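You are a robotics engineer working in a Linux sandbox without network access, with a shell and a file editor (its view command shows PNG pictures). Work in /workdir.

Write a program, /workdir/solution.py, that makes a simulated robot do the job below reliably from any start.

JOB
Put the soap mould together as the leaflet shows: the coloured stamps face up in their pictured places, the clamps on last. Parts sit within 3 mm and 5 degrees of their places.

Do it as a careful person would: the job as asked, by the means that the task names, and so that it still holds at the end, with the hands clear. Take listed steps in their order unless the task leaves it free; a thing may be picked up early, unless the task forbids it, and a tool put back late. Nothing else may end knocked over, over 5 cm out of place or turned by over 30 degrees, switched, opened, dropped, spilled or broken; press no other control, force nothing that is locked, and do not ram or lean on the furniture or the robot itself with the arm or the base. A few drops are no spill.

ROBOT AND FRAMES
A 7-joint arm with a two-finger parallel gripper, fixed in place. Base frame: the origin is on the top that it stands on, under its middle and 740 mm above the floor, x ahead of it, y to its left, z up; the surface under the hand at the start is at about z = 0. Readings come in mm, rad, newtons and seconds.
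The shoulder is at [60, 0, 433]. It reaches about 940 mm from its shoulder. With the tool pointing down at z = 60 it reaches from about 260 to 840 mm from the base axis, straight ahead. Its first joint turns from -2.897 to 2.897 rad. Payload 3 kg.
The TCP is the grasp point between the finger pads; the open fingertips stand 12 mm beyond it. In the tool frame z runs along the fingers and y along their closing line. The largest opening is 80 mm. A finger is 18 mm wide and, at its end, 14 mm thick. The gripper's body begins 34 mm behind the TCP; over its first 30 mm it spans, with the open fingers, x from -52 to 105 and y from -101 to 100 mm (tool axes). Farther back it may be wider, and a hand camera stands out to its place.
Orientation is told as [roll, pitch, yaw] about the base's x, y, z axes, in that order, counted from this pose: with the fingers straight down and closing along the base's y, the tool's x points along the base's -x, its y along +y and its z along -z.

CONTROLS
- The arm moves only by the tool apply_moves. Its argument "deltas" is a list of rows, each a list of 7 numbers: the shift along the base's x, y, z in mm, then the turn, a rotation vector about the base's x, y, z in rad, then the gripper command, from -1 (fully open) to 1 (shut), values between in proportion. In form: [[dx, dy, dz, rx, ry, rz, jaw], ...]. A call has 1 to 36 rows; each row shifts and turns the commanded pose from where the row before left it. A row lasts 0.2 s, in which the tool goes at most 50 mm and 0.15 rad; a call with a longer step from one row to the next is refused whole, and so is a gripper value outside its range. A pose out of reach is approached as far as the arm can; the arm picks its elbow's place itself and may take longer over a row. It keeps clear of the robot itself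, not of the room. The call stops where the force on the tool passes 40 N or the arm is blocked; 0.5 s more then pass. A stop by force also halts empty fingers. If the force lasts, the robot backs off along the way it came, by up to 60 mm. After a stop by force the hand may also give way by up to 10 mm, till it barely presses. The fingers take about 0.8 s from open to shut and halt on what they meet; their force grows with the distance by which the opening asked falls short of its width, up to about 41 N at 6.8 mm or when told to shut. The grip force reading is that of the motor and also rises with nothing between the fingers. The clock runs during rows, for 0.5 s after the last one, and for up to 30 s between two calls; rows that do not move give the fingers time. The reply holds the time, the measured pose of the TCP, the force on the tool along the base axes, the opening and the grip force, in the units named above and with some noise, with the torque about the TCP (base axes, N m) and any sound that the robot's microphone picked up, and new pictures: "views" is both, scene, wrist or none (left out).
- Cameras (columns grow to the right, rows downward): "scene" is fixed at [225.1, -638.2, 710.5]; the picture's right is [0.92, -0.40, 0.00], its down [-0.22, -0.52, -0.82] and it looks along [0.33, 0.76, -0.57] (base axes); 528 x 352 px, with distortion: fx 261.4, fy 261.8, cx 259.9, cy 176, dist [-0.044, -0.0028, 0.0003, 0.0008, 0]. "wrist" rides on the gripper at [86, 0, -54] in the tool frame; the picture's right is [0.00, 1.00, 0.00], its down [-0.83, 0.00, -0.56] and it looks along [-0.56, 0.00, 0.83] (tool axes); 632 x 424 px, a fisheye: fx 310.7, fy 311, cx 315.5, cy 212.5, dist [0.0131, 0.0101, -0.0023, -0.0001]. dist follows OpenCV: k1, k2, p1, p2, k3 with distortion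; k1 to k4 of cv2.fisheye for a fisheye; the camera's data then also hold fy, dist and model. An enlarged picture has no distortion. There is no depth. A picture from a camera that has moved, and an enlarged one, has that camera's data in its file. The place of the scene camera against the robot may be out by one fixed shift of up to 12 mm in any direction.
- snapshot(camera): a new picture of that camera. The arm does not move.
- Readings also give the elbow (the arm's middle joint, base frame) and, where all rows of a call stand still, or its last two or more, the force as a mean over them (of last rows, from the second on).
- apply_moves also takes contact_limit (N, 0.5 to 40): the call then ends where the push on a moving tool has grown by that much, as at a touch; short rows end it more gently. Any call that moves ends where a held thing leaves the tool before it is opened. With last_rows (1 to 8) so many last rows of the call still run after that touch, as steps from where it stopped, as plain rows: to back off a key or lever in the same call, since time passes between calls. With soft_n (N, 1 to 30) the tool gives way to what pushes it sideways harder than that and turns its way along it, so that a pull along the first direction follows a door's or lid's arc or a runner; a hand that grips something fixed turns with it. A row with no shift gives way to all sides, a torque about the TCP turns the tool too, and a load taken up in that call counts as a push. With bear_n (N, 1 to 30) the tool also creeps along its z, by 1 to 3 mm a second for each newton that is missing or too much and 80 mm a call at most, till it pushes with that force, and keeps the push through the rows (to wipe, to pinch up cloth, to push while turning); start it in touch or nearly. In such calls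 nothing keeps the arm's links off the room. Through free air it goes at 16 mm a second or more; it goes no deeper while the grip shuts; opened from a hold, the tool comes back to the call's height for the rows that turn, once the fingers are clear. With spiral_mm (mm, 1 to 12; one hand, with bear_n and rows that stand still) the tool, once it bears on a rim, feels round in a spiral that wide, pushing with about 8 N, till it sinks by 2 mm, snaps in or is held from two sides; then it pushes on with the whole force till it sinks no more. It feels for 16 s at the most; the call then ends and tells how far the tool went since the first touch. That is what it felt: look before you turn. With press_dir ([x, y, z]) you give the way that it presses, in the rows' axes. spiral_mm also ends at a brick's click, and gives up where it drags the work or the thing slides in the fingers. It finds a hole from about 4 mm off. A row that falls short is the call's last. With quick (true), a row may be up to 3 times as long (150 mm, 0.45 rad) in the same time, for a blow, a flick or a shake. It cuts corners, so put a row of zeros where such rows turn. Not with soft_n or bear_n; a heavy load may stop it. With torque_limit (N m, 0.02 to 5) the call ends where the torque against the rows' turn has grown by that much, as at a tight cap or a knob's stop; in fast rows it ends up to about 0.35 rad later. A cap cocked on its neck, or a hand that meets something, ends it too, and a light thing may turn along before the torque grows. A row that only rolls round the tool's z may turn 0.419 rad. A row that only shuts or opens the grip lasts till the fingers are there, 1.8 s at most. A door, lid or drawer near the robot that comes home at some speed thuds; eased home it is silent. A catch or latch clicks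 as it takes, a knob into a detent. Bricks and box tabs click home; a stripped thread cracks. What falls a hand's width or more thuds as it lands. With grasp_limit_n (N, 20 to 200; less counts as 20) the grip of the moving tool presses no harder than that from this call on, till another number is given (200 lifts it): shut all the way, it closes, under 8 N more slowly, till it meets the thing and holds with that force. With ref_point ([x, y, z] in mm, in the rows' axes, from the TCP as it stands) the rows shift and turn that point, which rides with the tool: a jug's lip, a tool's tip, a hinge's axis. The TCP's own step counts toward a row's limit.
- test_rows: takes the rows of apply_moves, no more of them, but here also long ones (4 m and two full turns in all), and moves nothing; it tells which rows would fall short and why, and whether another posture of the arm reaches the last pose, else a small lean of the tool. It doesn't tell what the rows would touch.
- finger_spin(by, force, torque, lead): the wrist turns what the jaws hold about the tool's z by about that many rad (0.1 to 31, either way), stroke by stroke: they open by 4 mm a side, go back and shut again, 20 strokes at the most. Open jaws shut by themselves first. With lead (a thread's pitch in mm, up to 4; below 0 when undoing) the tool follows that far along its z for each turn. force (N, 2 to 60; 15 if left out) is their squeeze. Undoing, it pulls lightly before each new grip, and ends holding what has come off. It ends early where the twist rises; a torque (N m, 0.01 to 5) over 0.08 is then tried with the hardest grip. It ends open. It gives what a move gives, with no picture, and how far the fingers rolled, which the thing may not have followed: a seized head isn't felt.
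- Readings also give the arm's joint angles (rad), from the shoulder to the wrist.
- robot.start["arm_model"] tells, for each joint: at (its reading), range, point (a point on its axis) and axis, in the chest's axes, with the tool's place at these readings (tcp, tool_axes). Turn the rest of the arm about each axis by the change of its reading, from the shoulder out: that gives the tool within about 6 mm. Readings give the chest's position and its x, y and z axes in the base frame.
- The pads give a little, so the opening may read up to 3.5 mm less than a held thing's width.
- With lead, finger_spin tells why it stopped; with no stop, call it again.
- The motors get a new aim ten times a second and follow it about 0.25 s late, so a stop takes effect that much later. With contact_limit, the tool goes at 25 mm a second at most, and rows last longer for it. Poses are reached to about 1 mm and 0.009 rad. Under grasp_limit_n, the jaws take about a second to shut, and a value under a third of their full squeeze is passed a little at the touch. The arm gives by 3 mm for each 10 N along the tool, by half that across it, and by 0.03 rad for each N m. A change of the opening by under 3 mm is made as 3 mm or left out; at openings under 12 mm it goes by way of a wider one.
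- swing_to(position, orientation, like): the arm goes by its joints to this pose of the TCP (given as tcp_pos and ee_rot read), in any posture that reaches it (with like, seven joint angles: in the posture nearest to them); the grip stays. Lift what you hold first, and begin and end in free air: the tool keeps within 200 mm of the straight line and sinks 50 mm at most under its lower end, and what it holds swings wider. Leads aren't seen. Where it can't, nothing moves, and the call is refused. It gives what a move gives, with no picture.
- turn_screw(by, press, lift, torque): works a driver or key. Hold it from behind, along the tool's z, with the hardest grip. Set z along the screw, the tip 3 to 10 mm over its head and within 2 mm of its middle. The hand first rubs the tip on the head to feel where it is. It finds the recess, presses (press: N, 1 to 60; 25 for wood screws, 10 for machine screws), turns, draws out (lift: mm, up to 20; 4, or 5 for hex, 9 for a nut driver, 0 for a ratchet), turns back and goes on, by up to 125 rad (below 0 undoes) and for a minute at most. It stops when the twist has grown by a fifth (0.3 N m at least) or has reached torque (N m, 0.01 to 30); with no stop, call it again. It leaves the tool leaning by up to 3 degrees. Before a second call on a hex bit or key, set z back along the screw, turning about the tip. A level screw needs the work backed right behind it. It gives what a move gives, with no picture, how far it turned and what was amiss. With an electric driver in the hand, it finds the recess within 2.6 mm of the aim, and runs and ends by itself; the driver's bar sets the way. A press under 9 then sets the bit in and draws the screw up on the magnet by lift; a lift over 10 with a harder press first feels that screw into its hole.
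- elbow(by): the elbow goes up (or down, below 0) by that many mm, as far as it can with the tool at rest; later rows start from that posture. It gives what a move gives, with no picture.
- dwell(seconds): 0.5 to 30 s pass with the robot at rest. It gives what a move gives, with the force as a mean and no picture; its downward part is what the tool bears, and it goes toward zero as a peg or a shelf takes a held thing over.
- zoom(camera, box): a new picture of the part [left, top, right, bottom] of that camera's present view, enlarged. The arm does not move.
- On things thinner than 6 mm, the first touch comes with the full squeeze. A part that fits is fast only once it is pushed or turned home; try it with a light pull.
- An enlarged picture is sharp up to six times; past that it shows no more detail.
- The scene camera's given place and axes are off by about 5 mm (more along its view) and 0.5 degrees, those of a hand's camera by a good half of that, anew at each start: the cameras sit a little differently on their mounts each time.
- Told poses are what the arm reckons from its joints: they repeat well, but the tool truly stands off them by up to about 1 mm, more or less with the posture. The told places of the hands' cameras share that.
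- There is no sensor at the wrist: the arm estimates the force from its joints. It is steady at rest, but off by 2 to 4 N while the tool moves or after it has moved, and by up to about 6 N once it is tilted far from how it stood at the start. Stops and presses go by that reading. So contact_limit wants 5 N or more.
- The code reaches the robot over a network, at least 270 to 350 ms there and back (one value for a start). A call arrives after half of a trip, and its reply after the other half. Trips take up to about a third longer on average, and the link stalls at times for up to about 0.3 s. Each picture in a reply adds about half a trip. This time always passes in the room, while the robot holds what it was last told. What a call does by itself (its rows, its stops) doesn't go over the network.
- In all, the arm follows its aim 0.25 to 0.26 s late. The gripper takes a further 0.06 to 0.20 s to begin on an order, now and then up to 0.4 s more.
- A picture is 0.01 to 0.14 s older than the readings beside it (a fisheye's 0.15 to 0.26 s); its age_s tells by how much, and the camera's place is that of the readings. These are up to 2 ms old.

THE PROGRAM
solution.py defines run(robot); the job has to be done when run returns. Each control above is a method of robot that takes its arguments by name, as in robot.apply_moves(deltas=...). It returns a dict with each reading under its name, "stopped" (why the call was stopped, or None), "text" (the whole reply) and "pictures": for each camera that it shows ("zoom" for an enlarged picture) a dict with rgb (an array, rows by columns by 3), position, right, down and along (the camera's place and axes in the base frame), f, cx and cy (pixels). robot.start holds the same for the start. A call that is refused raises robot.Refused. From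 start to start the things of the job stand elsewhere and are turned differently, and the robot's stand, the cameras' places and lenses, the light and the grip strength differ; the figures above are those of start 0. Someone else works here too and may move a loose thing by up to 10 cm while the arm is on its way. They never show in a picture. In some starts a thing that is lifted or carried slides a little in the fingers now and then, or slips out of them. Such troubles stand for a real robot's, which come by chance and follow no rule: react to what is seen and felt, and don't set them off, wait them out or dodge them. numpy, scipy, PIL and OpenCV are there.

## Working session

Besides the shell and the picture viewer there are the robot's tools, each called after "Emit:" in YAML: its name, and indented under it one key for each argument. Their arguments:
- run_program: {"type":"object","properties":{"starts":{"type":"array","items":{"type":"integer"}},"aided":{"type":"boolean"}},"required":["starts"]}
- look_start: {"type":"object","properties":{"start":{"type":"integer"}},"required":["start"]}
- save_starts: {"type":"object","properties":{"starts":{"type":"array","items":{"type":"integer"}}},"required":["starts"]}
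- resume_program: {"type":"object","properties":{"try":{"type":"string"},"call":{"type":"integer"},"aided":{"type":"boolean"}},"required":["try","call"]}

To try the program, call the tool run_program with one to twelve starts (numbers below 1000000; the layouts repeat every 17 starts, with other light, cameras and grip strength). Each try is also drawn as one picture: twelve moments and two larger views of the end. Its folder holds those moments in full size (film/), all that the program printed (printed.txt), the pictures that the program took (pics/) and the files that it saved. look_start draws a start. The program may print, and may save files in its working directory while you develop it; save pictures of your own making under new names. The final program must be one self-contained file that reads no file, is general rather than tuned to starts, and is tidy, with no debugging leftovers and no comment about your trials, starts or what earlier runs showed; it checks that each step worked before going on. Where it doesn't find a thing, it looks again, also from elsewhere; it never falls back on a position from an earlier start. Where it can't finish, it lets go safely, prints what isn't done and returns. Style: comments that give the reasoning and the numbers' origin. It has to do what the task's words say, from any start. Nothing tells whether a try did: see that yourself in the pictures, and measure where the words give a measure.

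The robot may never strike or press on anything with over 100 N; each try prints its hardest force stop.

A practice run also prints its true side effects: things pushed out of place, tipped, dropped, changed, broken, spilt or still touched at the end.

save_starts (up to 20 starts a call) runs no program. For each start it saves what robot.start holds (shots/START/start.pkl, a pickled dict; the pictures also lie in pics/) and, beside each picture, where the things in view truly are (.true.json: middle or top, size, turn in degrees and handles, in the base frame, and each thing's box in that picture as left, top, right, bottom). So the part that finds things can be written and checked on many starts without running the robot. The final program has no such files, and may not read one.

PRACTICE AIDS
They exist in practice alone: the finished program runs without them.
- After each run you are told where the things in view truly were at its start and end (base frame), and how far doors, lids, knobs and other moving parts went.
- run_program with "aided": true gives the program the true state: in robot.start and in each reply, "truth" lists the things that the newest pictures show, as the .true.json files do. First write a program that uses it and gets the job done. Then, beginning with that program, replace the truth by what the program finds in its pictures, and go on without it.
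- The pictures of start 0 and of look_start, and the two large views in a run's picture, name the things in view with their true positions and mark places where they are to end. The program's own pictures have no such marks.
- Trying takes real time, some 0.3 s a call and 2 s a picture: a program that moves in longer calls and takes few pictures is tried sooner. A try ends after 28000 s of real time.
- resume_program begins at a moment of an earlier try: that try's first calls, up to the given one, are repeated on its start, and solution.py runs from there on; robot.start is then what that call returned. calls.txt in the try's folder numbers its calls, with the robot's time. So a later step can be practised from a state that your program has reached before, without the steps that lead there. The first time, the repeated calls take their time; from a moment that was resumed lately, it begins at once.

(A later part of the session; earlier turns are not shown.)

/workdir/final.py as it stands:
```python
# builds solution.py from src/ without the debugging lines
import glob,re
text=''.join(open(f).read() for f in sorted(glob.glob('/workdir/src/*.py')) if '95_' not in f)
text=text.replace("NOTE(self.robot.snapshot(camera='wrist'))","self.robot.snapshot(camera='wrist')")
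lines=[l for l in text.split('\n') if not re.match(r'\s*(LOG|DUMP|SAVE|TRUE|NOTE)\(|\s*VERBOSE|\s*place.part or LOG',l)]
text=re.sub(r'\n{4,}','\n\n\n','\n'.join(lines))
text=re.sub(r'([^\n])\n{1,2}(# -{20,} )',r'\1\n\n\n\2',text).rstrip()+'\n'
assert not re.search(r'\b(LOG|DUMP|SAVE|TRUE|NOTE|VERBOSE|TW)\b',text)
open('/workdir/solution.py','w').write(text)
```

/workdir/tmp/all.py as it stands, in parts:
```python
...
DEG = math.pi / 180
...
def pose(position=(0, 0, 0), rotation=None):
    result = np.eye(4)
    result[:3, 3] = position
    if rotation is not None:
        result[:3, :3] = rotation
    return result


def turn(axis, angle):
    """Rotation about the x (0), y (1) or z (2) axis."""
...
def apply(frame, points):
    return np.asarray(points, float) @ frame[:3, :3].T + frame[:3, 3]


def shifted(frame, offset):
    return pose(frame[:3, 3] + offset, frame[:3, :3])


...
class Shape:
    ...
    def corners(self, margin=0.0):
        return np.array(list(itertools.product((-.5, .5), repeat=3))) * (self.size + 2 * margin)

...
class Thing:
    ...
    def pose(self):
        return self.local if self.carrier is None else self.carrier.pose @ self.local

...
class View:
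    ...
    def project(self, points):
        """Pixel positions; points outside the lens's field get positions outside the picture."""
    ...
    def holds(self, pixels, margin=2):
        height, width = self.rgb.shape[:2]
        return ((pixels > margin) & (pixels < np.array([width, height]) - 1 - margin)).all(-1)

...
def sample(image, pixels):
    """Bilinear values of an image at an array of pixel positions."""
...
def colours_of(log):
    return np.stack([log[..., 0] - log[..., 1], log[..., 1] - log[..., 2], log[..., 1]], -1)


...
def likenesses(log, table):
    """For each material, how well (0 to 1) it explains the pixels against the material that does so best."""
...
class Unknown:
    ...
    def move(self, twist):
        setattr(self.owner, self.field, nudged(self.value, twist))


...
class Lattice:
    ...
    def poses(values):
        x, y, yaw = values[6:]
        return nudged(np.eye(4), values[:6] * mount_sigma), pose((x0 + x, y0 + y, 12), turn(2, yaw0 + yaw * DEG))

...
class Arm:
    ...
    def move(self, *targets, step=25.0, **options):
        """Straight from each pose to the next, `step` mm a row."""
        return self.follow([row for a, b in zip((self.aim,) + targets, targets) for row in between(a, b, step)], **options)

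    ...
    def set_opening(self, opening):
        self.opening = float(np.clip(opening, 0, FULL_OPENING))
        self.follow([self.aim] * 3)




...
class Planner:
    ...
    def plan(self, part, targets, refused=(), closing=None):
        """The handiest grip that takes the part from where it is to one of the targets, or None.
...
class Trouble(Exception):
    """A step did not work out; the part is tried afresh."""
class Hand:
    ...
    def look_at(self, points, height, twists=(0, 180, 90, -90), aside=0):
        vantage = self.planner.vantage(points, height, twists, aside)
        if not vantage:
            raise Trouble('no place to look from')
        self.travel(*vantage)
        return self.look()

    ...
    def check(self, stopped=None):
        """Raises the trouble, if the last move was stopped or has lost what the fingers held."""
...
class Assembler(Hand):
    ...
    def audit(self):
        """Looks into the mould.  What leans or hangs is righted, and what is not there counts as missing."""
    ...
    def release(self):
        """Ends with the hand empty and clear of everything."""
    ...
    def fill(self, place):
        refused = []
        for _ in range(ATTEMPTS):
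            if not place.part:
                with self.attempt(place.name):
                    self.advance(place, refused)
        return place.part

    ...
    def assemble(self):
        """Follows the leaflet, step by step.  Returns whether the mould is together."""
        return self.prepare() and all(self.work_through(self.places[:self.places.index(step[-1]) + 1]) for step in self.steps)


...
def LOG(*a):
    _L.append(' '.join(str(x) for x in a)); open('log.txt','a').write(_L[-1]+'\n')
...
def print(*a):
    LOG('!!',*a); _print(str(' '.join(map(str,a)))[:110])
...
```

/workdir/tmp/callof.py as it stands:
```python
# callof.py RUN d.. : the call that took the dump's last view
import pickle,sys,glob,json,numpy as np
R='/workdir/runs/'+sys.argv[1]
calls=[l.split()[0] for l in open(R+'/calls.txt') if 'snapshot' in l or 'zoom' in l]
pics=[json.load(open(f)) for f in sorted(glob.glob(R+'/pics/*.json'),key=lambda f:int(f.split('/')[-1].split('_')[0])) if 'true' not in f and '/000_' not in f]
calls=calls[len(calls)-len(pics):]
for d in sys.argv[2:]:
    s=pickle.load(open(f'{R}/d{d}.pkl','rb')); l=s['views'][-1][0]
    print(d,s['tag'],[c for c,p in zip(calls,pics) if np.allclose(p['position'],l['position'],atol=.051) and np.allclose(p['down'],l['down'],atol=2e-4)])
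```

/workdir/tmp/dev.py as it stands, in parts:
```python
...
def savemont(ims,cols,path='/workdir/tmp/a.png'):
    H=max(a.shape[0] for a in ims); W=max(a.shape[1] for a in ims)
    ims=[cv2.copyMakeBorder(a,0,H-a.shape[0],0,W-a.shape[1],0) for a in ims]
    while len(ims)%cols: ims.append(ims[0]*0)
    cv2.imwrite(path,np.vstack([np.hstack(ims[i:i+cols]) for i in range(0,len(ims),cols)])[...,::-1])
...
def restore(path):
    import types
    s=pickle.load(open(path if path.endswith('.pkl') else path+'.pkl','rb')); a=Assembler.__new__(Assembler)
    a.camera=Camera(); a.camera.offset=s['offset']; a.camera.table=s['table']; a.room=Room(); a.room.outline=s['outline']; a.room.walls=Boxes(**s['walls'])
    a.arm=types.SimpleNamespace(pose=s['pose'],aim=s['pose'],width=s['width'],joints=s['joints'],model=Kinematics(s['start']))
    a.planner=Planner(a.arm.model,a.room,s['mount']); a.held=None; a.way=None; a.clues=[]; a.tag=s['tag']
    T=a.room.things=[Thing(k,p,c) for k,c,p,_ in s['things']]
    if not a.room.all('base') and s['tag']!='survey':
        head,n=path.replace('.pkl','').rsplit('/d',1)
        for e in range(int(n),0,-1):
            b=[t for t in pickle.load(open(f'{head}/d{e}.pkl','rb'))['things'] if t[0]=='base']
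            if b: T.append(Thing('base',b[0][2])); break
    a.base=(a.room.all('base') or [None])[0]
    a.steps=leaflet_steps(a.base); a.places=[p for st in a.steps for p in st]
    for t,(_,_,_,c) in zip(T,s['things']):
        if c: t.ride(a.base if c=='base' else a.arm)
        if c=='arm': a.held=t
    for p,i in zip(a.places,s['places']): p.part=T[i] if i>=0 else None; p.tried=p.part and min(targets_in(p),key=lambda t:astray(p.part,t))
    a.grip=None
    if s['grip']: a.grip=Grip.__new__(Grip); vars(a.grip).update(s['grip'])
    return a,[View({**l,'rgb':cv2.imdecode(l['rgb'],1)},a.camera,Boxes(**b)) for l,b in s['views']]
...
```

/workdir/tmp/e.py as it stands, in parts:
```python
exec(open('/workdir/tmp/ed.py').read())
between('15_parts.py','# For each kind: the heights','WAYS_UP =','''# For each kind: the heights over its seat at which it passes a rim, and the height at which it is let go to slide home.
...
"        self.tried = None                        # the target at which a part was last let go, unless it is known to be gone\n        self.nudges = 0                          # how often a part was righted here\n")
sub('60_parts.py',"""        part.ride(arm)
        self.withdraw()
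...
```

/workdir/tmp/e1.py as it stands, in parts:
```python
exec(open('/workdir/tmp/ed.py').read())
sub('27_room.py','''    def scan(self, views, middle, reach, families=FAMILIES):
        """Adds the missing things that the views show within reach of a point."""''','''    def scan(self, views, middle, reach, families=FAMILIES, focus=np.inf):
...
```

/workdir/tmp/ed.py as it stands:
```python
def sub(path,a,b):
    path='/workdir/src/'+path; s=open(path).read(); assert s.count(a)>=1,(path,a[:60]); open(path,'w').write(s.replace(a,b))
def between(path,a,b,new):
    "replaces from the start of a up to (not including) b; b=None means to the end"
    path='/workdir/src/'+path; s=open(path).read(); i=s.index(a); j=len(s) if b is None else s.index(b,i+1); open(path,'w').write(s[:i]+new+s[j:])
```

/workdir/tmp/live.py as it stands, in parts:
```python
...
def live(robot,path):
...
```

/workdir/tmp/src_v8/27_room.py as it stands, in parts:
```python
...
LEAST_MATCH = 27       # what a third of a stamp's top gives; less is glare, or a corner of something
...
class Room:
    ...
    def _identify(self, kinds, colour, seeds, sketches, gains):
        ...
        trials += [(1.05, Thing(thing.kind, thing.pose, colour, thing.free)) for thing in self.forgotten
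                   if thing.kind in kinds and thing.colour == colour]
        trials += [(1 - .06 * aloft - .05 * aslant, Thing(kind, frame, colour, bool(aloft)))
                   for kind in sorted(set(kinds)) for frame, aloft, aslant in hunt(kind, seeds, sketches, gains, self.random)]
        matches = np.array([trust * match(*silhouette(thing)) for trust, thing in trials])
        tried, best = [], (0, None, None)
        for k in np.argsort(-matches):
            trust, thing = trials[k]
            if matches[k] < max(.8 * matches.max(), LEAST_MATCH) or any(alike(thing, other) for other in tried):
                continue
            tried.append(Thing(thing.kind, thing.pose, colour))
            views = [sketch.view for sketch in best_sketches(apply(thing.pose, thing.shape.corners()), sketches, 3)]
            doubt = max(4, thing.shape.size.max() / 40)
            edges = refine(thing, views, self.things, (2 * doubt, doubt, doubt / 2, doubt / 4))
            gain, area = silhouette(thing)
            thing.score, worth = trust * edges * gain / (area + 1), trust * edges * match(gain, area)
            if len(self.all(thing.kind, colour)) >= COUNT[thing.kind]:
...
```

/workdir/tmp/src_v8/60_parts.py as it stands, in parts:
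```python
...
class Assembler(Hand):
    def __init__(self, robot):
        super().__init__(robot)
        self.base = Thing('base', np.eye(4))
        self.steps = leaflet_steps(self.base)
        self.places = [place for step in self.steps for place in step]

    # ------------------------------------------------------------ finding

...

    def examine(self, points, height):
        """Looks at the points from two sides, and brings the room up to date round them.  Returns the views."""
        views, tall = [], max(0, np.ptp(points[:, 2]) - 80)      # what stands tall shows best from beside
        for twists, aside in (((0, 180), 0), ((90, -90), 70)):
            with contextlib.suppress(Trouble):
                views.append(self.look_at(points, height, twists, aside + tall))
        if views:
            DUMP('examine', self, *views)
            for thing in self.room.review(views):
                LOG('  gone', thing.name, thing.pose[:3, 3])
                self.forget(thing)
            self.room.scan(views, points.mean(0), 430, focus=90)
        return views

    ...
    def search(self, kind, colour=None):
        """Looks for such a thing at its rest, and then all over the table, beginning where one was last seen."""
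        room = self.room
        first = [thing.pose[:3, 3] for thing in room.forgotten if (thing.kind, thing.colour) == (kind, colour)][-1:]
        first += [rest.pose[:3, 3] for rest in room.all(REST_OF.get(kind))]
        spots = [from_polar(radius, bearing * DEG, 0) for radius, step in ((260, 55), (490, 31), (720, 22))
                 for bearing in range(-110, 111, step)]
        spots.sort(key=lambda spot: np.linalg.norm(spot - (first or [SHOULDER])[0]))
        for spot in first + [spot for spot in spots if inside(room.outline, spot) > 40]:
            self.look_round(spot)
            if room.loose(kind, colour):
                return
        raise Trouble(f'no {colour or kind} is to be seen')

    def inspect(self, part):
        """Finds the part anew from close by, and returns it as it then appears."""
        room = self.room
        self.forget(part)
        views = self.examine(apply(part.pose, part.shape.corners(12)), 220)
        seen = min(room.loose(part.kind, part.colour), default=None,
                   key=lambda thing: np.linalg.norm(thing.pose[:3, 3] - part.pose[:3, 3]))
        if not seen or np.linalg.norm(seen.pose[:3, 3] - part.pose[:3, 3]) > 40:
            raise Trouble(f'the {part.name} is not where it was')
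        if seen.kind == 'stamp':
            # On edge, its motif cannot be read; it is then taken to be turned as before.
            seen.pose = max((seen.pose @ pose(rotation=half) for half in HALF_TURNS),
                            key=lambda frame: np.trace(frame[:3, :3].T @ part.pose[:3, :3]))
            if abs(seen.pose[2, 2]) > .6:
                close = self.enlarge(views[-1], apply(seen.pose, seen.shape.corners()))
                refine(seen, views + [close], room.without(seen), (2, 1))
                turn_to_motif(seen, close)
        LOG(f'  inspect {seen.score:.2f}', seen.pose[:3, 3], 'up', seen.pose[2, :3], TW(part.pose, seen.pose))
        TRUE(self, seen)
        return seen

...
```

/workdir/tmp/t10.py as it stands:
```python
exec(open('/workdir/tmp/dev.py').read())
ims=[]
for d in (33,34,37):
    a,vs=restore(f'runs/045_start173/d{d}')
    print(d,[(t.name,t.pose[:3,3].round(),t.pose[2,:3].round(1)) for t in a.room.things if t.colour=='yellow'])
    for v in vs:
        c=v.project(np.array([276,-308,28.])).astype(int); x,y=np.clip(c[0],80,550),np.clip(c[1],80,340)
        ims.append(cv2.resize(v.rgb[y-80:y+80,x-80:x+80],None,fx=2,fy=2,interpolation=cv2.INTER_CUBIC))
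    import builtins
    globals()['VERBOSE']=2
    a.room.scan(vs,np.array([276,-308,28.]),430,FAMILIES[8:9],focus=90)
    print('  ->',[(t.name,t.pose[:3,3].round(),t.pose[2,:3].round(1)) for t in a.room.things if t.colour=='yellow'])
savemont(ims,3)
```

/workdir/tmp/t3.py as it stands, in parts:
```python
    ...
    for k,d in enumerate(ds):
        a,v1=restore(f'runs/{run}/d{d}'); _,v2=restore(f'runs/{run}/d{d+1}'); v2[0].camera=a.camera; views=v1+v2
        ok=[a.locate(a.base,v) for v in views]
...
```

View /workdir/tmp/a.png

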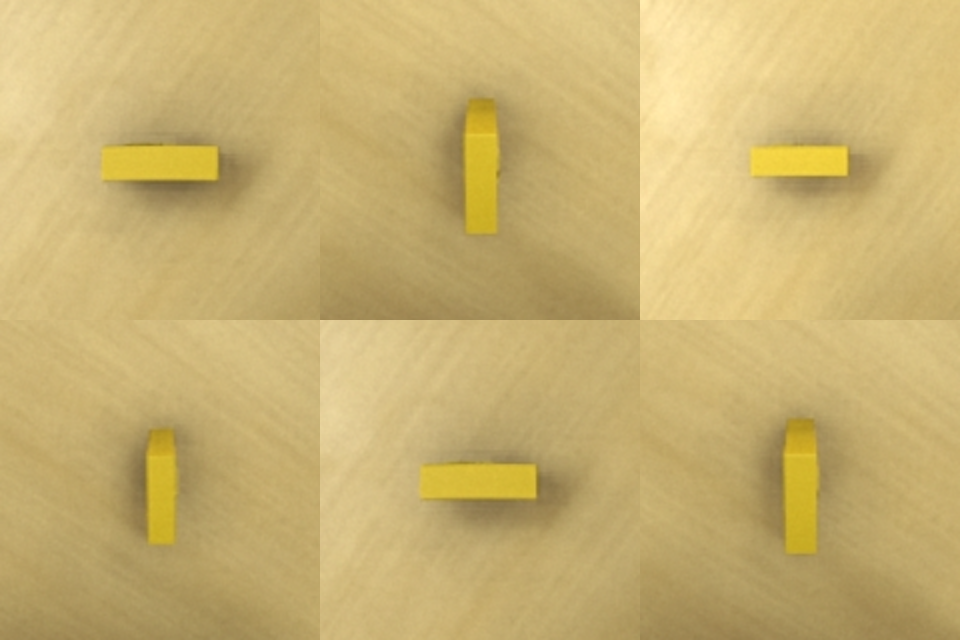

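```bash
cd /workdir && python3 - <<'E'
exec(open('tmp/ed.py').read())
between('60_parts.py',"    def examine(self, points, height):","        if views:",'''    def examine(self, points, height, slant=0):
        """Looks at the points from two sides, and brings the room up to date round them.  Returns the views.

        The first look is from straight above, unless a slant (mm) is asked.  After a miss, the looks are from elsewhere.
        """
        views, tall = [], max(0, np.ptp(points[:, 2]) - 80)      # what stands tall shows best from beside
        for twist, aside in ((0, max(slant, 50 * (self.misses > 0))), (90, 70)):
            twist += 37 * self.misses
            with contextlib.suppress(Trouble):
                views.append(self.look_at(points, height, (twist, twist - 180), aside + tall))
''')
sub('60_parts.py',"""        views = self.examine(apply(part.pose, part.shape.corners(12)), 220)
""","""        on_edge = part.kind == 'stamp' and abs(part.pose[2, 2]) < .6          # from above it then shows next to nothing
        views = self.examine(apply(part.pose, part.shape.corners(12)), 220, 70 * on_edge)
""")
sub('60_parts.py',"""> 40:
            raise Trouble(f'the {part.name} is not where it was')
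""","""> 40:
            self.misses += 1
            raise Trouble(f'the {part.name} is not where it was')
        self.misses = 0
""")
sub('60_parts.py',"""        raise Trouble(f'no {colour or kind} is to be seen')""","""        self.misses += 1
        raise Trouble(f'no {colour or kind} is to be seen')""")
sub('60_parts.py',"""        self.places = [place for step in self.steps for place in step]
""","""        self.places = [place for step in self.steps for place in step]
        self.misses = 0                  # how often in a row a part was looked for in vain
""")
sub('27_room.py',"""            if matches[k] < max(.8 * matches.max(), LEAST_MATCH) or any""","""            least = LEAST_MATCH * (.6 if trust > 1 else 1)        # a glimpse will do for what is expected there
            if matches[k] < max(.8 * matches.max(), least) or any""")
E
sed -i 's/a.clues=\[\]; a.tag/a.clues=[]; a.misses=0; a.tag/' tmp/dev.py; python3 tmp/t10.py 2>&1 | cut -c1-150 | grep -v "^  ?" | head; cat tmp/live.py; grep -h -B1 "slipped out" runs/04[2-5]_start*/log.txt | sed 's/\[m[0-9]*\]//g' | grep -v "^--" | sed 's/stopped in row/row/; s/the held thing left the tool; the commanded pose is now the measured one//; s/!! .*: the//' | paste - - | cut -c1-120; grep -c "  width" runs/04[2-5]_start*/log.txt | awk -F: '{s+=$2} END {print s, NR}'
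```

```text
33 []
  -> []
34 []
  -> []
37 []
  -> []
# live(robot,'RUN/dN') -> an Assembler in the dumped state, for resume_program jobs
def live(robot,path):
    s=pickle.load(open('/workdir/runs/'+path+'.pkl','rb')); robot.start={**s['start'],**robot.start}
    a=Assembler(robot); a.camera.offset=s['offset']; a.camera.table=s['table']; a.room.outline=s['outline']; a.room.walls=Boxes(**s['walls'])
    T=a.room.things=[Thing(k,p,c) for k,c,p,_ in s['things']]
    if not a.room.all('base'):
        head,n=path.rsplit('/d',1)
        for e in range(int(n),0,-1):
            b=[t for t in pickle.load(open(f'/workdir/runs/{head}/d{e}.pkl','rb'))['things'] if t[0]=='base']
            if b: T.append(Thing('base',b[0][2])); break
    k=T.index(a.room.all('base')[0]); a.base.pose=T[k].pose; T[k]=a.base
    if s['places'][0]>=0 and astray(T[s['places'][0]],min(targets_in(a.places[0]),key=lambda t:astray(T[s['places'][0]],t)))>20: a.base.pose=a.base.pose@pose((0,2*MOULD_Y,0),turn(2,math.pi))
    for t,(_,_,_,c) in zip(T,s['things']):
        if c: t.ride(a.base if c=='base' else a.arm)
        if c=='arm': a.held=t; a.arm.opening=0; a.held_at=a.arm.pose[:3,3]
    for p,i in zip(a.places,s['places']): p.part=T[i] if i>=0 else None; p.tried=p.part and min(targets_in(p),key=lambda t:astray(p.part,t))
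    if s['grip']: a.grip=Grip.__new__(Grip); vars(a.grip).update(s['grip'])
    if not a.held: a.arm.opening=a.arm.width
    if 'aim' in s: a.arm.aim=s['aim']; a.way=s['way'] and Way(**s['way'])
    return a
def live_any(robot,paths):
    return live(robot,min(paths,key=lambda p:np.linalg.norm(pickle.load(open('/workdir/runs/'+p+'.pkl','rb'))['pose'][:3,3]-robot.start['tcp_pos'])))
def go_on(a):
    done=[k for k,st in enumerate(a.steps) if all(p.part for p in st)]
    ok=all(a.work_through(a.places[:a.places.index(st[-1])+1]) for st in a.steps[done[-1] if done else 0:])
    a.release(); print('done',ok,[p.name for p in a.places if not p.part])
  STOP row 6:  [253.2  64.9 175.8]	 orange stamp slipped out
  STOP row 6:  [356.3 212.4 174.7]	 yellow stamp slipped out
  STOP row 4:  [ 19.7 466.7  46.8]	 yellow stamp slipped out
  STOP row 6:  [476.8 330.8  84.3]	 end slipped out
  STOP row 4:  [ 92.6 702.8  65.8]	 clamp slipped out
  STOP row 9:  [252.7 143.7 138.1]	 blue stamp slipped out
  STOP  [ 522.8 -167.3  176. ]	 purple stamp slipped out
  STOP row 6:  [303.1 142.5 174.2]	 orange stamp slipped out
  STOP row 6:  [251.1 399.8 121.4]	 purple stamp slipped out
  STOP row 5:  [456.9 104.4  78.9]	 short divider slipped out
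  STOP  [331.2 450.6 175.2]	 pink stamp slipped out
  STOP row 5:  [415.1 -16.5 146.4]	 yellow stamp slipped out
  STOP  [315.6 300.5 175.3]	 pink stamp slipped out
  STOP row 3:  [312.4 246.5  55.4]	 orange stamp slipped out
  STOP row 4:  [ 224.9 -126.3  132. ]	 yellow stamp slipped out
  STOP row 4:  [ 285.6 -144.1  131. ]	 yellow stamp slipped out
634 34
```

```bash
cd /workdir && python3 tmp/callof.py 045_start173 29 30 && cat > tmp/job.py <<'E'
exec(open('/workdir/tmp/live.py').read()) if 0 else None
E
cat build.sh; cat tmp/live.py > tmp/job.py; cat >> tmp/job.py <<'E'
def run(robot):
    a=live(robot,'045_start173/d30')
    for p in a.places[:3]:
        LOG(p.name,'t='); a.fill(p)
    a.audit(); print([p.name for p in a.places if p.part])
E
./build.sh tmp/job.py; python3 -c "import solution"
```

```text
29 examine ['219']
30 examine ['223']
#!/bin/sh
# concatenates the sources; an optional argument replaces the job module (for experiments)
cd /workdir
if [ -n "$1" ]; then cat $(ls src/*.py | grep -v 90_) "$1" > solution.py; else cat src/*.py > solution.py; fi
```

Emit:
resume_program:
  try: "runs/045_start173"
  call: 223
  aided: true

```text
start 173: the program ran to its end; ended at 655 s after 85 calls; force stops 0; side effects: none; picture: runs/046_start173/film.png
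truly, at the start (base frame, mm): pink soap stamp middle [257.0, -184.0, 6.0], turned -4.0 degrees; orange soap stamp middle [175.0, 43.0, 6.0], turned 176.0 degrees; yellow soap stamp middle [177.0, -99.0, 6.0], turned 85.0 degrees; green soap stamp middle [371.0, -175.0, 6.0], turned -42.0 degrees; purple soap stamp middle [581.0, 16.0, 6.0], turned 99.0 degrees; blue soap stamp middle [270.0, -64.0, 6.0], turned -78.0 degrees; dark mould clamp middle [-6.0, 369.0, 14.0], turned -1.0 degrees; dark mould clamp middle [248.0, 567.0, 20.0], turned -90.0 degrees; long divider middle [296.0, 567.0, 29.0], turned -90.0 degrees; mould side middle [344.0, 566.0, 33.0], turned -90.0 degrees; mould side middle [392.0, 566.0, 33.0], turned 90.0 degrees; short divider middle [350.0, -35.0, 29.0], turned -90.0 degrees; short divider middle [392.0, -35.0, 29.0], turned -90.0 degrees; mould end middle [454.0, 236.0, 23.0], turned -69.0 degrees; mould end middle [549.0, -125.0, 6.0], turned -2.0 degrees; soap mould base middle [234.0, 250.0, 12.0], turned -90.0 degrees
truly, at the end (base frame, mm): pink soap stamp middle [314.0, 302.0, 26.0], turned 88.0 degrees; orange soap stamp middle [312.0, 246.0, 26.0], turned 89.0 degrees; yellow soap stamp middle [311.0, 191.0, 26.0], turned -92.0 degrees; green soap stamp middle [371.0, -175.0, 6.0], turned -42.0 degrees; purple soap stamp middle [581.0, 16.0, 6.0], turned 99.0 degrees; blue soap stamp middle [270.0, -64.0, 6.0], turned -78.0 degrees; dark mould clamp middle [-6.0, 369.0, 14.0], turned -1.0 degrees; dark mould clamp middle [248.0, 567.0, 20.0], turned -90.0 degrees; long divider middle [296.0, 567.0, 29.0], turned -90.0 degrees; mould side middle [344.0, 566.0, 33.0], turned -90.0 degrees; mould side middle [392.0,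 566.0, 33.0], turned 90.0 degrees; short divider middle [350.0, -35.0, 29.0], turned -90.0 degrees; short divider middle [392.0, -35.0, 29.0], turned -90.0 degrees; mould end middle [479.0, -293.0, 23.0], turned 145.0 degrees; mould end middle [549.0, -125.0, 6.0], turned -2.0 degrees; soap mould base middle [271.0, 248.0, 12.0], turned -92.0 degrees
['pink stamp', 'orange stamp', 'yellow stamp']
```

```bash
cd /workdir; cat > tmp/inj.py <<'E'
# practice only: drops held parts at random moments, the way real slips happen
class Dropper(Assembler):
    def __init__(self,robot):
        super().__init__(robot)
        self.dice=np.random.default_rng(int(robot.start['pictures']['wrist']['rgb'].sum())%100000); self.when=None; self.drops={}
    def pick(self,plan):
        super().pick(plan); k=plan.part.kind
        p={'stamp':.22,'side':.3,'end':.3,'long divider':.4,'short divider':.3,'clamp':.35}[k]
        self.when=self.dice.choice(['lift','lift','carry','over']) if self.drops.get(k,0)<(2 if k=='stamp' else 1) and self.dice.random()<p else None
    def drop(self,tilt):
        arm=self.arm; self.when=None; k=self.held.kind; self.drops[k]=self.drops.get(k,0)+1; home=arm.aim
        if tilt: arm.move(home@pose(rotation=turn(1,self.dice.uniform(-tilt,tilt)*DEG)@turn(0,self.dice.uniform(-tilt,tilt)*DEG/2)))
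        LOG('  INJECT',self.held.name,self.held.pose[:3,3])
        arm.set_opening(self.grip.width+8); arm.set_opening(self.grip.width+8)
        arm.move(shifted(home,[0,0,0 if tilt else 30])); arm.set_opening(0); self.check()
    def withdraw(self):
        if self.held and self.way and self.when=='lift':
            w=self.way; self.check(self.arm.move(w.poses[1],step=9)); f=self.dice.random()
            self.check(self.arm.move(pose(w.poses[1][:3,3]*(1-f)+f*w.poses[2][:3,3],w.poses[1][:3,:3]))); self.drop(0)
        super().withdraw()
    def travel(self,target,joints):
        if self.held and self.when=='carry': self.withdraw(); self.drop(12 if self.held.kind!='stamp' else 35)
        super().travel(target,joints)
        if self.held and self.when=='over': self.drop(8 if self.held.kind!='stamp' else 30)
def run(robot):
    a=Dropper(robot)
    try: done=a.assemble()
    finally: a.release()
    print('OK' if done else 'Not done: '+', '.join(p.name for p in a.places if not p.part))
E
./build.sh tmp/inj.py; python3 -c "import solution"
```

```text
(no output)
```

Emit:
run_program:
  starts: [1003,1005,1010,1011,1014,1018]
  aided: true

```text
start 1003: the program ran to its end; ended at 1690 s after 844 calls; force stops 0; side effects: none; picture: runs/047_start1003/film.png
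truly, at the start (base frame, mm): pink soap stamp middle [484.0, 113.0, 6.0], turned 141.0 degrees; orange soap stamp middle [264.0, 9.0, 6.0], turned 97.0 degrees; yellow soap stamp middle [331.0, -27.0, 6.0], turned -4.0 degrees; green soap stamp middle [196.0, -200.0, 6.0], turned -67.0 degrees; purple soap stamp middle [671.0, -72.0, 6.0], turned 134.0 degrees; blue soap stamp middle [378.0, -266.0, 6.0], turned -57.0 degrees; dark mould clamp middle [183.0, 459.0, 14.0], turned 78.0 degrees; dark mould clamp middle [525.0, 484.0, 14.0], turned 86.0 degrees; long divider middle [372.0, 534.0, 29.0], turned -82.0 degrees; mould side middle [419.0, 540.0, 33.0], turned -82.0 degrees; mould side middle [467.0, 547.0, 33.0], turned 98.0 degrees; short divider middle [395.0, -93.0, 29.0], turned -101.0 degrees; short divider middle [437.0, -100.0, 29.0], turned -101.0 degrees; mould end middle [478.0, -108.0, 29.0], turned -101.0 degrees; mould end middle [519.0, -116.0, 29.0], turned -101.0 degrees; slotted rest middle [372.0, 534.0, 10.0], turned -82.0 degrees
truly, at the end (base frame, mm): pink soap stamp middle [326.0, 256.0, 26.0], turned -90.0 degrees; orange soap stamp middle [326.0, 200.0, 26.0], turned -90.0 degrees; yellow soap stamp middle [326.0, 144.0, 26.0], turned -90.0 degrees; green soap stamp middle [250.0, 256.0, 26.0], turned -90.0 degrees; purple soap stamp middle [250.0, 200.0, 26.0], turned -90.0 degrees; blue soap stamp middle [250.0, 144.0, 26.0], turned -90.0 degrees; dark mould clamp middle [287.0, 309.0, 62.0], turned -180.0 degrees; dark mould clamp middle [288.0, 91.0, 62.0], turned 0.0 degrees; long divider middle [288.0, 200.0, 47.0], turned -90.0 degrees; mould side middle [208.0, 200.0, 43.0], turned -90.0 degrees; mould side middle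 [368.0, 200.0, 43.0], turned 90.0 degrees; short divider middle [288.0, 172.0, 47.0], turned 0.0 degrees; short divider middle [288.0, 228.0, 47.0], turned 0.0 degrees; mould end middle [288.0, 288.0, 47.0], turned -180.0 degrees; mould end middle [288.0, 112.0, 47.0], turned 0.0 degrees; soap mould base middle [284.0, 200.0, 12.0], turned -90.0 degrees
green stamp: the green stamp is not under the hand
green stamp: the green stamp is not where it was
side: the side slipped out
end: the end slipped out
end: the end slipped out
long divider: the long divider slipped out
long divider: the long divider slipped out
short divider: the short divider slipped out
clamp: the clamp slipped out
clamp: the clamp slipped out
OK

start 1005: the program ran to its end; ended at 855 s after 461 calls; force stops 0; side effects: none; picture: runs/047_start1005/film.png
truly, at the start (base frame, mm): pink soap stamp middle [544.0, -109.0, 6.0], turned 136.0 degrees; orange soap stamp middle [213.0, 45.0, 6.0], turned -164.0 degrees; yellow soap stamp middle [251.0, -49.0, 6.0], turned -2.0 degrees; green soap stamp middle [280.0, -192.0, 6.0], turned 48.0 degrees; purple soap stamp middle [259.0, -367.0, 6.0], turned -166.0 degrees; blue soap stamp middle [197.0, -147.0, 6.0], turned -147.0 degrees; dark mould clamp middle [648.0, 232.0, 20.0], turned -144.0 degrees; dark mould clamp middle [676.0, 193.0, 20.0], turned -144.0 degrees; long divider middle [705.0, 155.0, 29.0], turned -144.0 degrees; mould side middle [733.0, 116.0, 33.0], turned -144.0 degrees; mould side middle [762.0, 78.0, 33.0], turned 36.0 degrees; short divider middle [329.0, -237.0, 29.0], turned -135.0 degrees; short divider middle [359.0, -267.0, 29.0], turned -135.0 degrees; mould end middle [398.0,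 -154.0, 23.0], turned -41.0 degrees; mould end middle [472.0, -436.0, 23.0], turned -31.0 degrees; slotted rest middle [373.0, -281.0, 10.0], turned -135.0 degrees
truly, at the end (base frame, mm): pink soap stamp middle [517.0, 57.0, 26.0], turned -135.0 degrees; orange soap stamp middle [478.0, 17.0, 26.0], turned 45.0 degrees; yellow soap stamp middle [438.0, -22.0, 26.0], turned -135.0 degrees; green soap stamp middle [464.0, 110.0, 26.0], turned -135.0 degrees; purple soap stamp middle [424.0, 71.0, 26.0], turned -135.0 degrees; blue soap stamp middle [385.0, 31.0, 26.0], turned -135.0 degrees; long divider middle [705.0, 155.0, 29.0], turned -144.0 degrees; mould side middle [395.0, 101.0, 43.0], turned -135.0 degrees; mould side middle [508.0, -13.0, 43.0], turned 45.0 degrees; short divider middle [315.0, -251.0, 29.0], turned -135.0 degrees; short divider middle [354.0, -271.0, 29.0], turned -135.0 degrees; mould end middle [390.0, -168.0, 6.0], turned -35.0 degrees; mould end middle [513.0, 107.0, 47.0], turned 135.0 degrees; slotted rest middle [373.0, -281.0, 10.0], turned -135.0 degrees; soap mould base middle [449.0, 46.0, 12.0], turned -135.0 degrees; leaflet middle [728.0, -172.0, 133.0], turned -137.0 degrees
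yellow stamp: the yellow stamp slipped out
green stamp: the green stamp slipped out
end: the end slipped out
end: the end cannot be reached
end: the end cannot be reached
end: the end cannot be reached
end: the end cannot be reached
end: the end cannot be reached
end: the end cannot be reached
end: the end cannot be reached
end: the end cannot be reached
end: the end cannot be reached
end: the end cannot be reached
end: the end cannot be reached
end: the end cannot be reached
end: the end cannot be reached
end: the end cannot be reached
end: the end cannot be reached
Not done: end, long divider, short divider, short divider, clamp, clamp

start 1010: the program ran to its end; ended at 886 s after 452 calls; force stops 0; side effects: none; picture: runs/047_start1010/film.png
truly, at the start (base frame, mm): pink soap stamp middle [479.0, -84.0, 6.0], turned -18.0 degrees; orange soap stamp middle [212.0, -21.0, 6.0], turned -129.0 degrees; yellow soap stamp middle [68.0, -163.0, 6.0], turned -56.0 degrees; green soap stamp middle [230.0, -346.0, 6.0], turned -6.0 degrees; purple soap stamp middle [558.0, -51.0, 6.0], turned 59.0 degrees; blue soap stamp middle [181.0, -71.0, 6.0], turned -134.0 degrees; dark mould clamp middle [440.0, 329.0, 14.0], turned 57.0 degrees; dark mould clamp middle [654.0, 281.0, 20.0], turned -150.0 degrees; long divider middle [678.0, 239.0, 29.0], turned -150.0 degrees; mould side middle [702.0, 198.0, 33.0], turned -150.0 degrees; mould side middle [725.0, 156.0, 33.0], turned 30.0 degrees; short divider middle [307.0, -169.0, 29.0], turned -132.0 degrees; short divider middle [338.0, -197.0, 29.0], turned -132.0 degrees; mould end middle [369.0, -226.0, 29.0], turned -132.0 degrees; mould end middle [481.0, -351.0, 23.0], turned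 -14.0 degrees; soap mould base middle [413.0, 82.0, 12.0], turned -135.0 degrees
truly, at the end (base frame, mm): pink soap stamp middle [482.0, 93.0, 26.0], turned 45.0 degrees; orange soap stamp middle [442.0, 53.0, 26.0], turned -135.0 degrees; yellow soap stamp middle [403.0, 13.0, 26.0], turned -135.0 degrees; green soap stamp middle [429.0, 146.0, 26.0], turned -135.0 degrees; purple soap stamp middle [389.0, 107.0, 26.0], turned -135.0 degrees; blue soap stamp middle [350.0, 67.0, 26.0], turned -135.0 degrees; dark mould clamp middle [440.0, 329.0, 14.0], turned 57.0 degrees; dark mould clamp middle [256.0, -421.0, 14.0], turned -65.0 degrees; long divider middle [678.0, 239.0, 29.0], turned -150.0 degrees; mould side middle [472.0, 23.0, 43.0], turned 45.0 degrees; mould side middle [735.0, 118.0, 17.0], turned 28.0 degrees; short divider middle [307.0, -169.0, 29.0], turned -132.0 degrees; short divider middle [338.0, -197.0, 29.0], turned -132.0 degrees; mould end middle [369.0, -226.0, 29.0], turned -132.0 degrees; mould end middle [481.0, -351.0, 23.0], turned -14.0 degrees; slotted rest middle [678.0, 239.0, 10.0], turned -150.0 degrees
blue stamp: the blue stamp slipped out
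blue stamp: the blue stamp slipped out
side: the side slipped out
side: the side cannot be reached
side: the side cannot be reached
side: the side cannot be reached
side: the side cannot be reached
side: the side cannot be reached
side: the side cannot be reached
side: the side cannot be reached
side: the side cannot be reached
side: the side cannot be reached
side: the side cannot be reached
side: the side cannot be reached
side: the side cannot be reached
side: the side cannot be reached
side: the side cannot be reached
side: the side cannot be reached
Not done: side, end, end, long divider, short divider, short divider, clamp, clamp

start 1011: the program ran to its end; ended at 2916 s after 1276 calls; force stops 0; side effects: none; picture: runs/047_start1011/film.png
truly, at the start (base frame, mm): pink soap stamp middle [176.0, -506.0, 6.0], turned 72.0 degrees; orange soap stamp middle [437.0, -212.0, 6.0], turned -55.0 degrees; yellow soap stamp middle [135.0, -216.0, 6.0], turned -146.0 degrees; green soap stamp middle [23.0, -290.0, 6.0], turned 88.0 degrees; purple soap stamp middle [379.0, -300.0, 6.0], turned -19.0 degrees; blue soap stamp middle [246.0, -236.0, 6.0], turned 40.0 degrees; dark mould clamp middle [507.0, 327.0, 14.0], turned 9.0 degrees; dark mould clamp middle [623.0, 189.0, 19.0], turned 57.0 degrees; long divider middle [631.0, 113.0, 29.0], turned -122.0 degrees; mould side middle [671.0, 87.0, 33.0], turned -122.0 degrees; mould side middle [712.0, 61.0, 33.0], turned 58.0 degrees; short divider middle [223.0, -343.0, 29.0], turned -135.0 degrees; short divider middle [253.0, -373.0, 29.0], turned -135.0 degrees; mould end middle [410.0, -529.0, 23.0], turned -111.0 degrees; mould end middle [312.0, -432.0, 29.0], turned -135.0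 degrees; slotted rest middle [631.0, 113.0, 10.0], turned -122.0 degrees
truly, at the end (base frame, mm): pink soap stamp middle [411.0, -49.0, 26.0], turned 45.0 degrees; orange soap stamp middle [372.0, -89.0, 26.0], turned -135.0 degrees; yellow soap stamp middle [332.0, -129.0, 26.0], turned -135.0 degrees; green soap stamp middle [357.0, 4.0, 26.0], turned -135.0 degrees; purple soap stamp middle [318.0, -35.0, 26.0], turned -135.0 degrees; blue soap stamp middle [279.0, -74.0, 26.0], turned 45.0 degrees; dark mould clamp middle [416.0, 298.0, 104.0], turned -140.0 degrees; dark mould clamp middle [422.0, 15.0, 62.0], turned 135.0 degrees; long divider middle [345.0, -62.0, 47.0], turned -135.0 degrees; mould side middle [288.0, -6.0, 43.0], turned -135.0 degrees; mould side middle [401.0, -119.0, 43.0], turned 45.0 degrees; short divider middle [325.0, -82.0, 47.0], turned -45.0 degrees; short divider middle [364.0, -42.0, 47.0], turned 135.0 degrees; mould end middle [282.0, -124.0, 47.0], turned -45.0 degrees; mould end middle [407.0, 1.0, 47.0], turned 135.0 degrees; slotted rest middle [630.0, 113.0, 10.0], turned -123.0 degrees
orange stamp: the orange stamp slipped out
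orange stamp: the orange stamp slipped out
orange stamp: the orange stamp slipped out
purple stamp: the purple stamp slipped out
end: the end slipped out
short divider: the short divider is not where it was
short divider: the short divider slipped out
short divider: the short divider cannot be reached
short divider: the short divider slipped out
short divider: the short divider is not where it was
short divider: the short divider cannot be reached
short divider: the short divider slipped out
clamp: the clamp slipped out
Not done: clamp

start 1014: the program ran to its end; ended at 472 s after 224 calls; force stops 3, the hardest at 72 N; side effects: none; picture: runs/047_start1014/film.png
truly, at the start (base frame, mm): pink soap stamp middle [485.0, 54.0, 6.0], turned 113.0 degrees; orange soap stamp middle [295.0, -251.0, 6.0], turned 169.0 degrees; yellow soap stamp middle [631.0, -50.0, 6.0], turned 84.0 degrees; green soap stamp middle [219.0, -191.0, 6.0], turned -73.0 degrees; purple soap stamp middle [267.0, -24.0, 6.0], turned -57.0 degrees; blue soap stamp middle [454.0, -224.0, 6.0], turned -138.0 degrees; dark mould clamp middle [184.0, 524.0, 14.0], turned 64.0 degrees; dark mould clamp middle [351.0, 526.0, 20.0], turned -77.0 degrees; long divider middle [398.0, 537.0, 29.0], turned -77.0 degrees; mould side middle [444.0, 548.0, 33.0], turned -77.0 degrees; mould side middle [491.0, 559.0, 33.0], turned 103.0 degrees; short divider middle [412.0, -92.0, 29.0], turned -89.0 degrees; short divider middle [454.0, -91.0, 29.0], turned -89.0 degrees; mould end middle [496.0, -91.0, 29.0], turned -89.0 degrees; mould end middle [538.0, -90.0, 29.0], turned -89.0 degrees; leaflet middle [645.0, 239.0, 133.0], turned -90.0 degrees
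truly, at the end (base frame, mm): pink soap stamp middle [326.0, 256.0, 26.0], turned 90.0 degrees; orange soap stamp middle [326.0, 200.0, 26.0], turned -90.0 degrees; yellow soap stamp middle [359.0, -357.0, 52.0], turned -140.0 degrees; green soap stamp middle [219.0, -191.0, 6.0], turned -73.0 degrees; purple soap stamp middle [267.0, -24.0, 6.0], turned -57.0 degrees; blue soap stamp middle [454.0, -224.0, 6.0], turned -138.0 degrees; dark mould clamp middle [184.0, 524.0, 14.0], turned 64.0 degrees; dark mould clamp middle [351.0, 526.0, 20.0], turned -77.0 degrees; long divider middle [398.0, 537.0, 29.0], turned -77.0 degrees; mould side middle [444.0, 548.0, 33.0], turned -77.0 degrees; mould side middle [491.0, 559.0, 33.0], turned 103.0 degrees; short divider middle [412.0, -92.0, 29.0], turned -89.0 degrees; short divider middle [454.0, -91.0, 29.0], turned -89.0 degrees; mould end middle [496.0, -91.0, 29.0], turned -89.0 degrees; mould end middle [358.0, -357.0, 23.0], turned -50.0 degrees; slotted rest middle [475.0, -91.0, 10.0], turned -89.0 degrees
pink stamp: the pink stamp slipped out
yellow stamp: stopped in row 10: the force on the tool passed its limit at 56 N (the readings are from after t
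yellow stamp: stopped in row 10: the force on the tool passed its limit at 48 N (the readings are from after t
yellow stamp: the arm fell short
yellow stamp: the arm fell short
yellow stamp: the arm fell short
yellow stamp: the arm fell short
yellow stamp: the arm fell short
yellow stamp: the arm fell short
yellow stamp: the arm fell short
yellow stamp: the arm fell short
yellow stamp: the arm fell short
yellow stamp: the arm fell short
yellow stamp: stopped in row 11: the force on the tool passed its limit at 72 N (the readings are from after t
yellow stamp: there is nowhere to put the yellow stamp
yellow stamp: there is nowhere to put the yellow stamp
freeing the hand: there is nowhere to put the yellow stamp
freeing the hand: there is nowhere to put the yellow stamp
freeing the hand: there is nowhere to put the yellow stamp
Not done: yellow stamp, green stamp, purple stamp, blue stamp, side, side, end, end, long divider, short divid

start 1018: the program ran to its end; ended at 1698 s after 795 calls; force stops 0; side effects: none; picture: runs/047_start1018/film.png
truly, at the start (base frame, mm): pink soap stamp middle [487.0, -234.0, 6.0], turned -176.0 degrees; orange soap stamp middle [183.0, -43.0, 6.0], turned -120.0 degrees; yellow soap stamp middle [217.0, -142.0, 6.0], turned -91.0 degrees; green soap stamp middle [152.0, -221.0, 6.0], turned -122.0 degrees; purple soap stamp middle [345.0, -215.0, 6.0], turned 161.0 degrees; blue soap stamp middle [318.0, -77.0, 6.0], turned -68.0 degrees; dark mould clamp middle [168.0, 394.0, 14.0], turned -165.0 degrees; dark mould clamp middle [496.0, 537.0, 14.0], turned 101.0 degrees; long divider middle [313.0, 552.0, 29.0], turned -105.0 degrees; mould side middle [360.0, 540.0, 33.0], turned -105.0 degrees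; mould side middle [406.0, 528.0, 33.0], turned 75.0 degrees; short divider middle [411.0, -61.0, 29.0], turned -92.0 degrees; short divider middle [453.0, -63.0, 29.0], turned -92.0 degrees; mould end middle [438.0, 176.0, 23.0], turned -84.0 degrees; mould end middle [506.0, 135.0, 23.0], turned -97.0 degrees; leaflet middle [657.0, 233.0, 133.0], turned -93.0 degrees
truly, at the end (base frame, mm): pink soap stamp middle [326.0, 256.0, 26.0], turned -90.0 degrees; orange soap stamp middle [326.0, 200.0, 26.0], turned 90.0 degrees; yellow soap stamp middle [326.0, 144.0, 26.0], turned -90.0 degrees; green soap stamp middle [250.0, 256.0, 26.0], turned -90.0 degrees; purple soap stamp middle [250.0, 200.0, 26.0], turned -90.0 degrees; blue soap stamp middle [250.0, 144.0, 26.0], turned -90.0 degrees; dark mould clamp middle [168.0, 394.0, 14.0], turned -165.0 degrees; dark mould clamp middle [496.0, 537.0, 14.0], turned 101.0 degrees; long divider middle [313.0, 552.0, 29.0], turned -105.0 degrees; mould side middle [360.0, 540.0, 33.0], turned -105.0 degrees; mould side middle [406.0, 528.0, 33.0], turned 75.0 degrees; short divider middle [411.0, -61.0, 29.0], turned -92.0 degrees; short divider middle [453.0, -63.0, 29.0], turned -92.0 degrees; mould end middle [438.0, 176.0, 23.0], turned -84.0 degrees; mould end middle [506.0, 135.0, 23.0], turned -97.0 degrees; slotted rest middle [474.0, -64.0, 10.0], turned -92.0 degrees
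pink stamp: the pink stamp slipped out
pink stamp: the pink stamp slipped out
side: no side is to be seen
side: no side is to be seen
side: no side is to be seen
side: no side is to be seen
side: no side is to be seen
side: no side is to be seen
side: no side is to be seen
side: no side is to be seen
side: no side is to be seen
side: no side is to be seen
side: no side is to be seen
side: no side is to be seen
side: no side is to be seen
side: no side is to be seen
side: no side is to be seen
side: no side is to be seen
Not done: side, side, end, end, long divider, short divider, short divider, clamp, clamp
```

```bash
cd /workdir
sed -n '/yellow stamp t=/,$p' runs/047_start1014/log.txt | sed 's/\[m[0-9]*\]//g' | grep -v true-est | cut -c1-150 | head -32; echo; head -3 runs/047_start1018/log.txt | cut -c1-200; sed -n '/side t=/,$p' runs/047_start1018/log.txt | sed 's/\[m[0-9]*\]//g' | cut -c1-130 | head -6
```

```text
yellow stamp t=265
[d22]  gone short divider [458.2 -85.7  31.7]
  inspect 0.80 [630.4 -49.7   4.6] up [ 0. -0.  1.] [   0.2    0.2   -0.8    0.     0.1 -179.7]
[d23]  inspect 0.73 [537.9 -89.3  25.6] up [-0.  0.  1.] [-1.1  0.4 -3.6  1.1  2.5  0.3]
  borrow end 1.8 [-1.   0.  26.4] [ 358.9 -356.2   23. ]
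[d24]  near 0.63 [-0.   0.3  0.6 -0.2 -0.6  0.1]
  width 11.9
[d25]  held 0.83 [ 0.4  0.2  3.1 -0.7 -2.1 -0. ]
[d26]  gone end [ 358.4 -356.6   23. ]
[d27]  gone end [ 359.2 -357.7   22.9]
[d28]  gone short divider [452.5 -91.1  23.4]
  gone end [ 364.8 -337.6   33.2]
  inspect 0.83 [630.3 -49.5   4.5] up [-0. -0.  1.] [ 0.3 -0.3  0.1 -0.1  0.2  0. ]
  plan 3.9 aside [ 0.   0.  11.5] lean 0 bite 6
[d29]  near 0.89 [ 0.3 -0.3 -0.5 -0.1 -0.   0. ]
  width 55.1
[d30]  held 0.89 [-0.  -0.3  0.7  0.4 -0.3  0. ]
  STOP stopped in row 10: the force on the tool passed its limit at 56 N (the readings are from a [ 359.  -355.7   61.9]
!! yellow stamp: stopped in row 10: the force on the tool passed its limit at 56 N (the readings are from after the stop); the commanded pose is now t
[d31]  held 0.87 [ 0.4  0.  -0.4 -0.9  0.2  0.1]
  STOP stopped in row 10: the force on the tool passed its limit at 48 N (the readings are from a [ 359.2 -356.6   61.5]
!! yellow stamp: stopped in row 10: the force on the tool passed its limit at 48 N (the readings are from after the stop); the commanded pose is now t
[d32]  held 0.88 [-0.2 -0.2  0.6  0.3 -0.2 -0.1]
!! yellow stamp: the arm fell short
!! yellow stamp: the arm fell short
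[d33]  held 0.79 [-0.3  0.3  0.8 -1.1  0.6  0.2]
!! yellow stamp: the arm fell short
!! yellow stamp: the arm fell short
[d34]  held 0.76 [-0.9  0.6  1.6 -0.7 -0.1  0.1]
!! yellow stamp: the arm fell short
!! yellow stamp: the arm fell short
[d35]  held 0.79 [ 1.  -0.5  1.2 -0.7 -0.1  0.1]

cal 0.66 [284.8 200.4  12. ] [-1.  -0.6 -0.7 -0.2  0.1 -0. ]
[d1]  lacks ['leaflet', 'side', 'long rest', 'long divider', 'clamp']
pink stamp t=46
side t=580
[d53][d54][d55]  gone long divider [611.2 118.   -3.4]
  gone end [437.4 117.6  79.4]
[d56]  gone long divider [612.5 106.2  19.4]
[d57]  gone long divider [613.9 114.1   4.8]
[d58][d59]!! side: no side is to be seen
```

```bash
cd /workdir && python3 final.py && python3 -c "import solution" && cat > tmp/t11.py <<'E'
exec(open('/workdir/tmp/dev.py').read())
ims=[]
def rep(run,d,pts,names):
    a,vs=restore(f'runs/{run}/d{d}')
    print(run,d,'table',a.camera.table,'outline',a.room.outline.round().tolist())
    v=vs[0]; ims.append(v.rgb)
    for p,n in zip(pts,names):
        for v in vs[:2]:
            q=v.project(np.array(p,float))
            if v.holds(q): 
                lg=sample(v.log,q[None]); like=likenesses(lg,a.camera.table); print('  ',n,(colours_of(lg)[0]-a.camera.table),{k:round(float(x[0]),2) for k,x in like.items() if x[0]>.1})
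    return a,vs
a,vs=rep('047_start1014',26,[(358,-357,46),(370,-371,46),(400,-300,0)],['end top','end top','table']); ims.append(vs[1].rgb)
a,vs=restore('runs/047_start1018/d1'); print(a.camera.table,a.room.outline.round().tolist(),[(t.name,t.pose[:3,3].round()) for t in a.room.things]); ims+= [vs[0].rgb,vs[1].rgb]
savemont(ims,2)
E
python3 tmp/t11.py 2>&1 | cut -c1-220
```

```text
047_start1014 26 table [0.13 0.37 4.97] outline [[-122.0, 898.0], [-122.0, -500.0], [778.0, -500.0], [778.0, 898.0]]
   end top [ 0.14 -0.04 -0.11] {'wood': 1.0}
   end top [ 0.14 -0.05 -0.07] {'wood': 1.0}
   table [-0.01 -0.04  0.2 ] {'table': 1.0}
[0.16 0.41 5.09] [[-122.0, -500.0], [772.0, -500.0], [772.0, 160.0], [-122.0, 160.0]] [('base', array([285., 200.,  12.]))]
```

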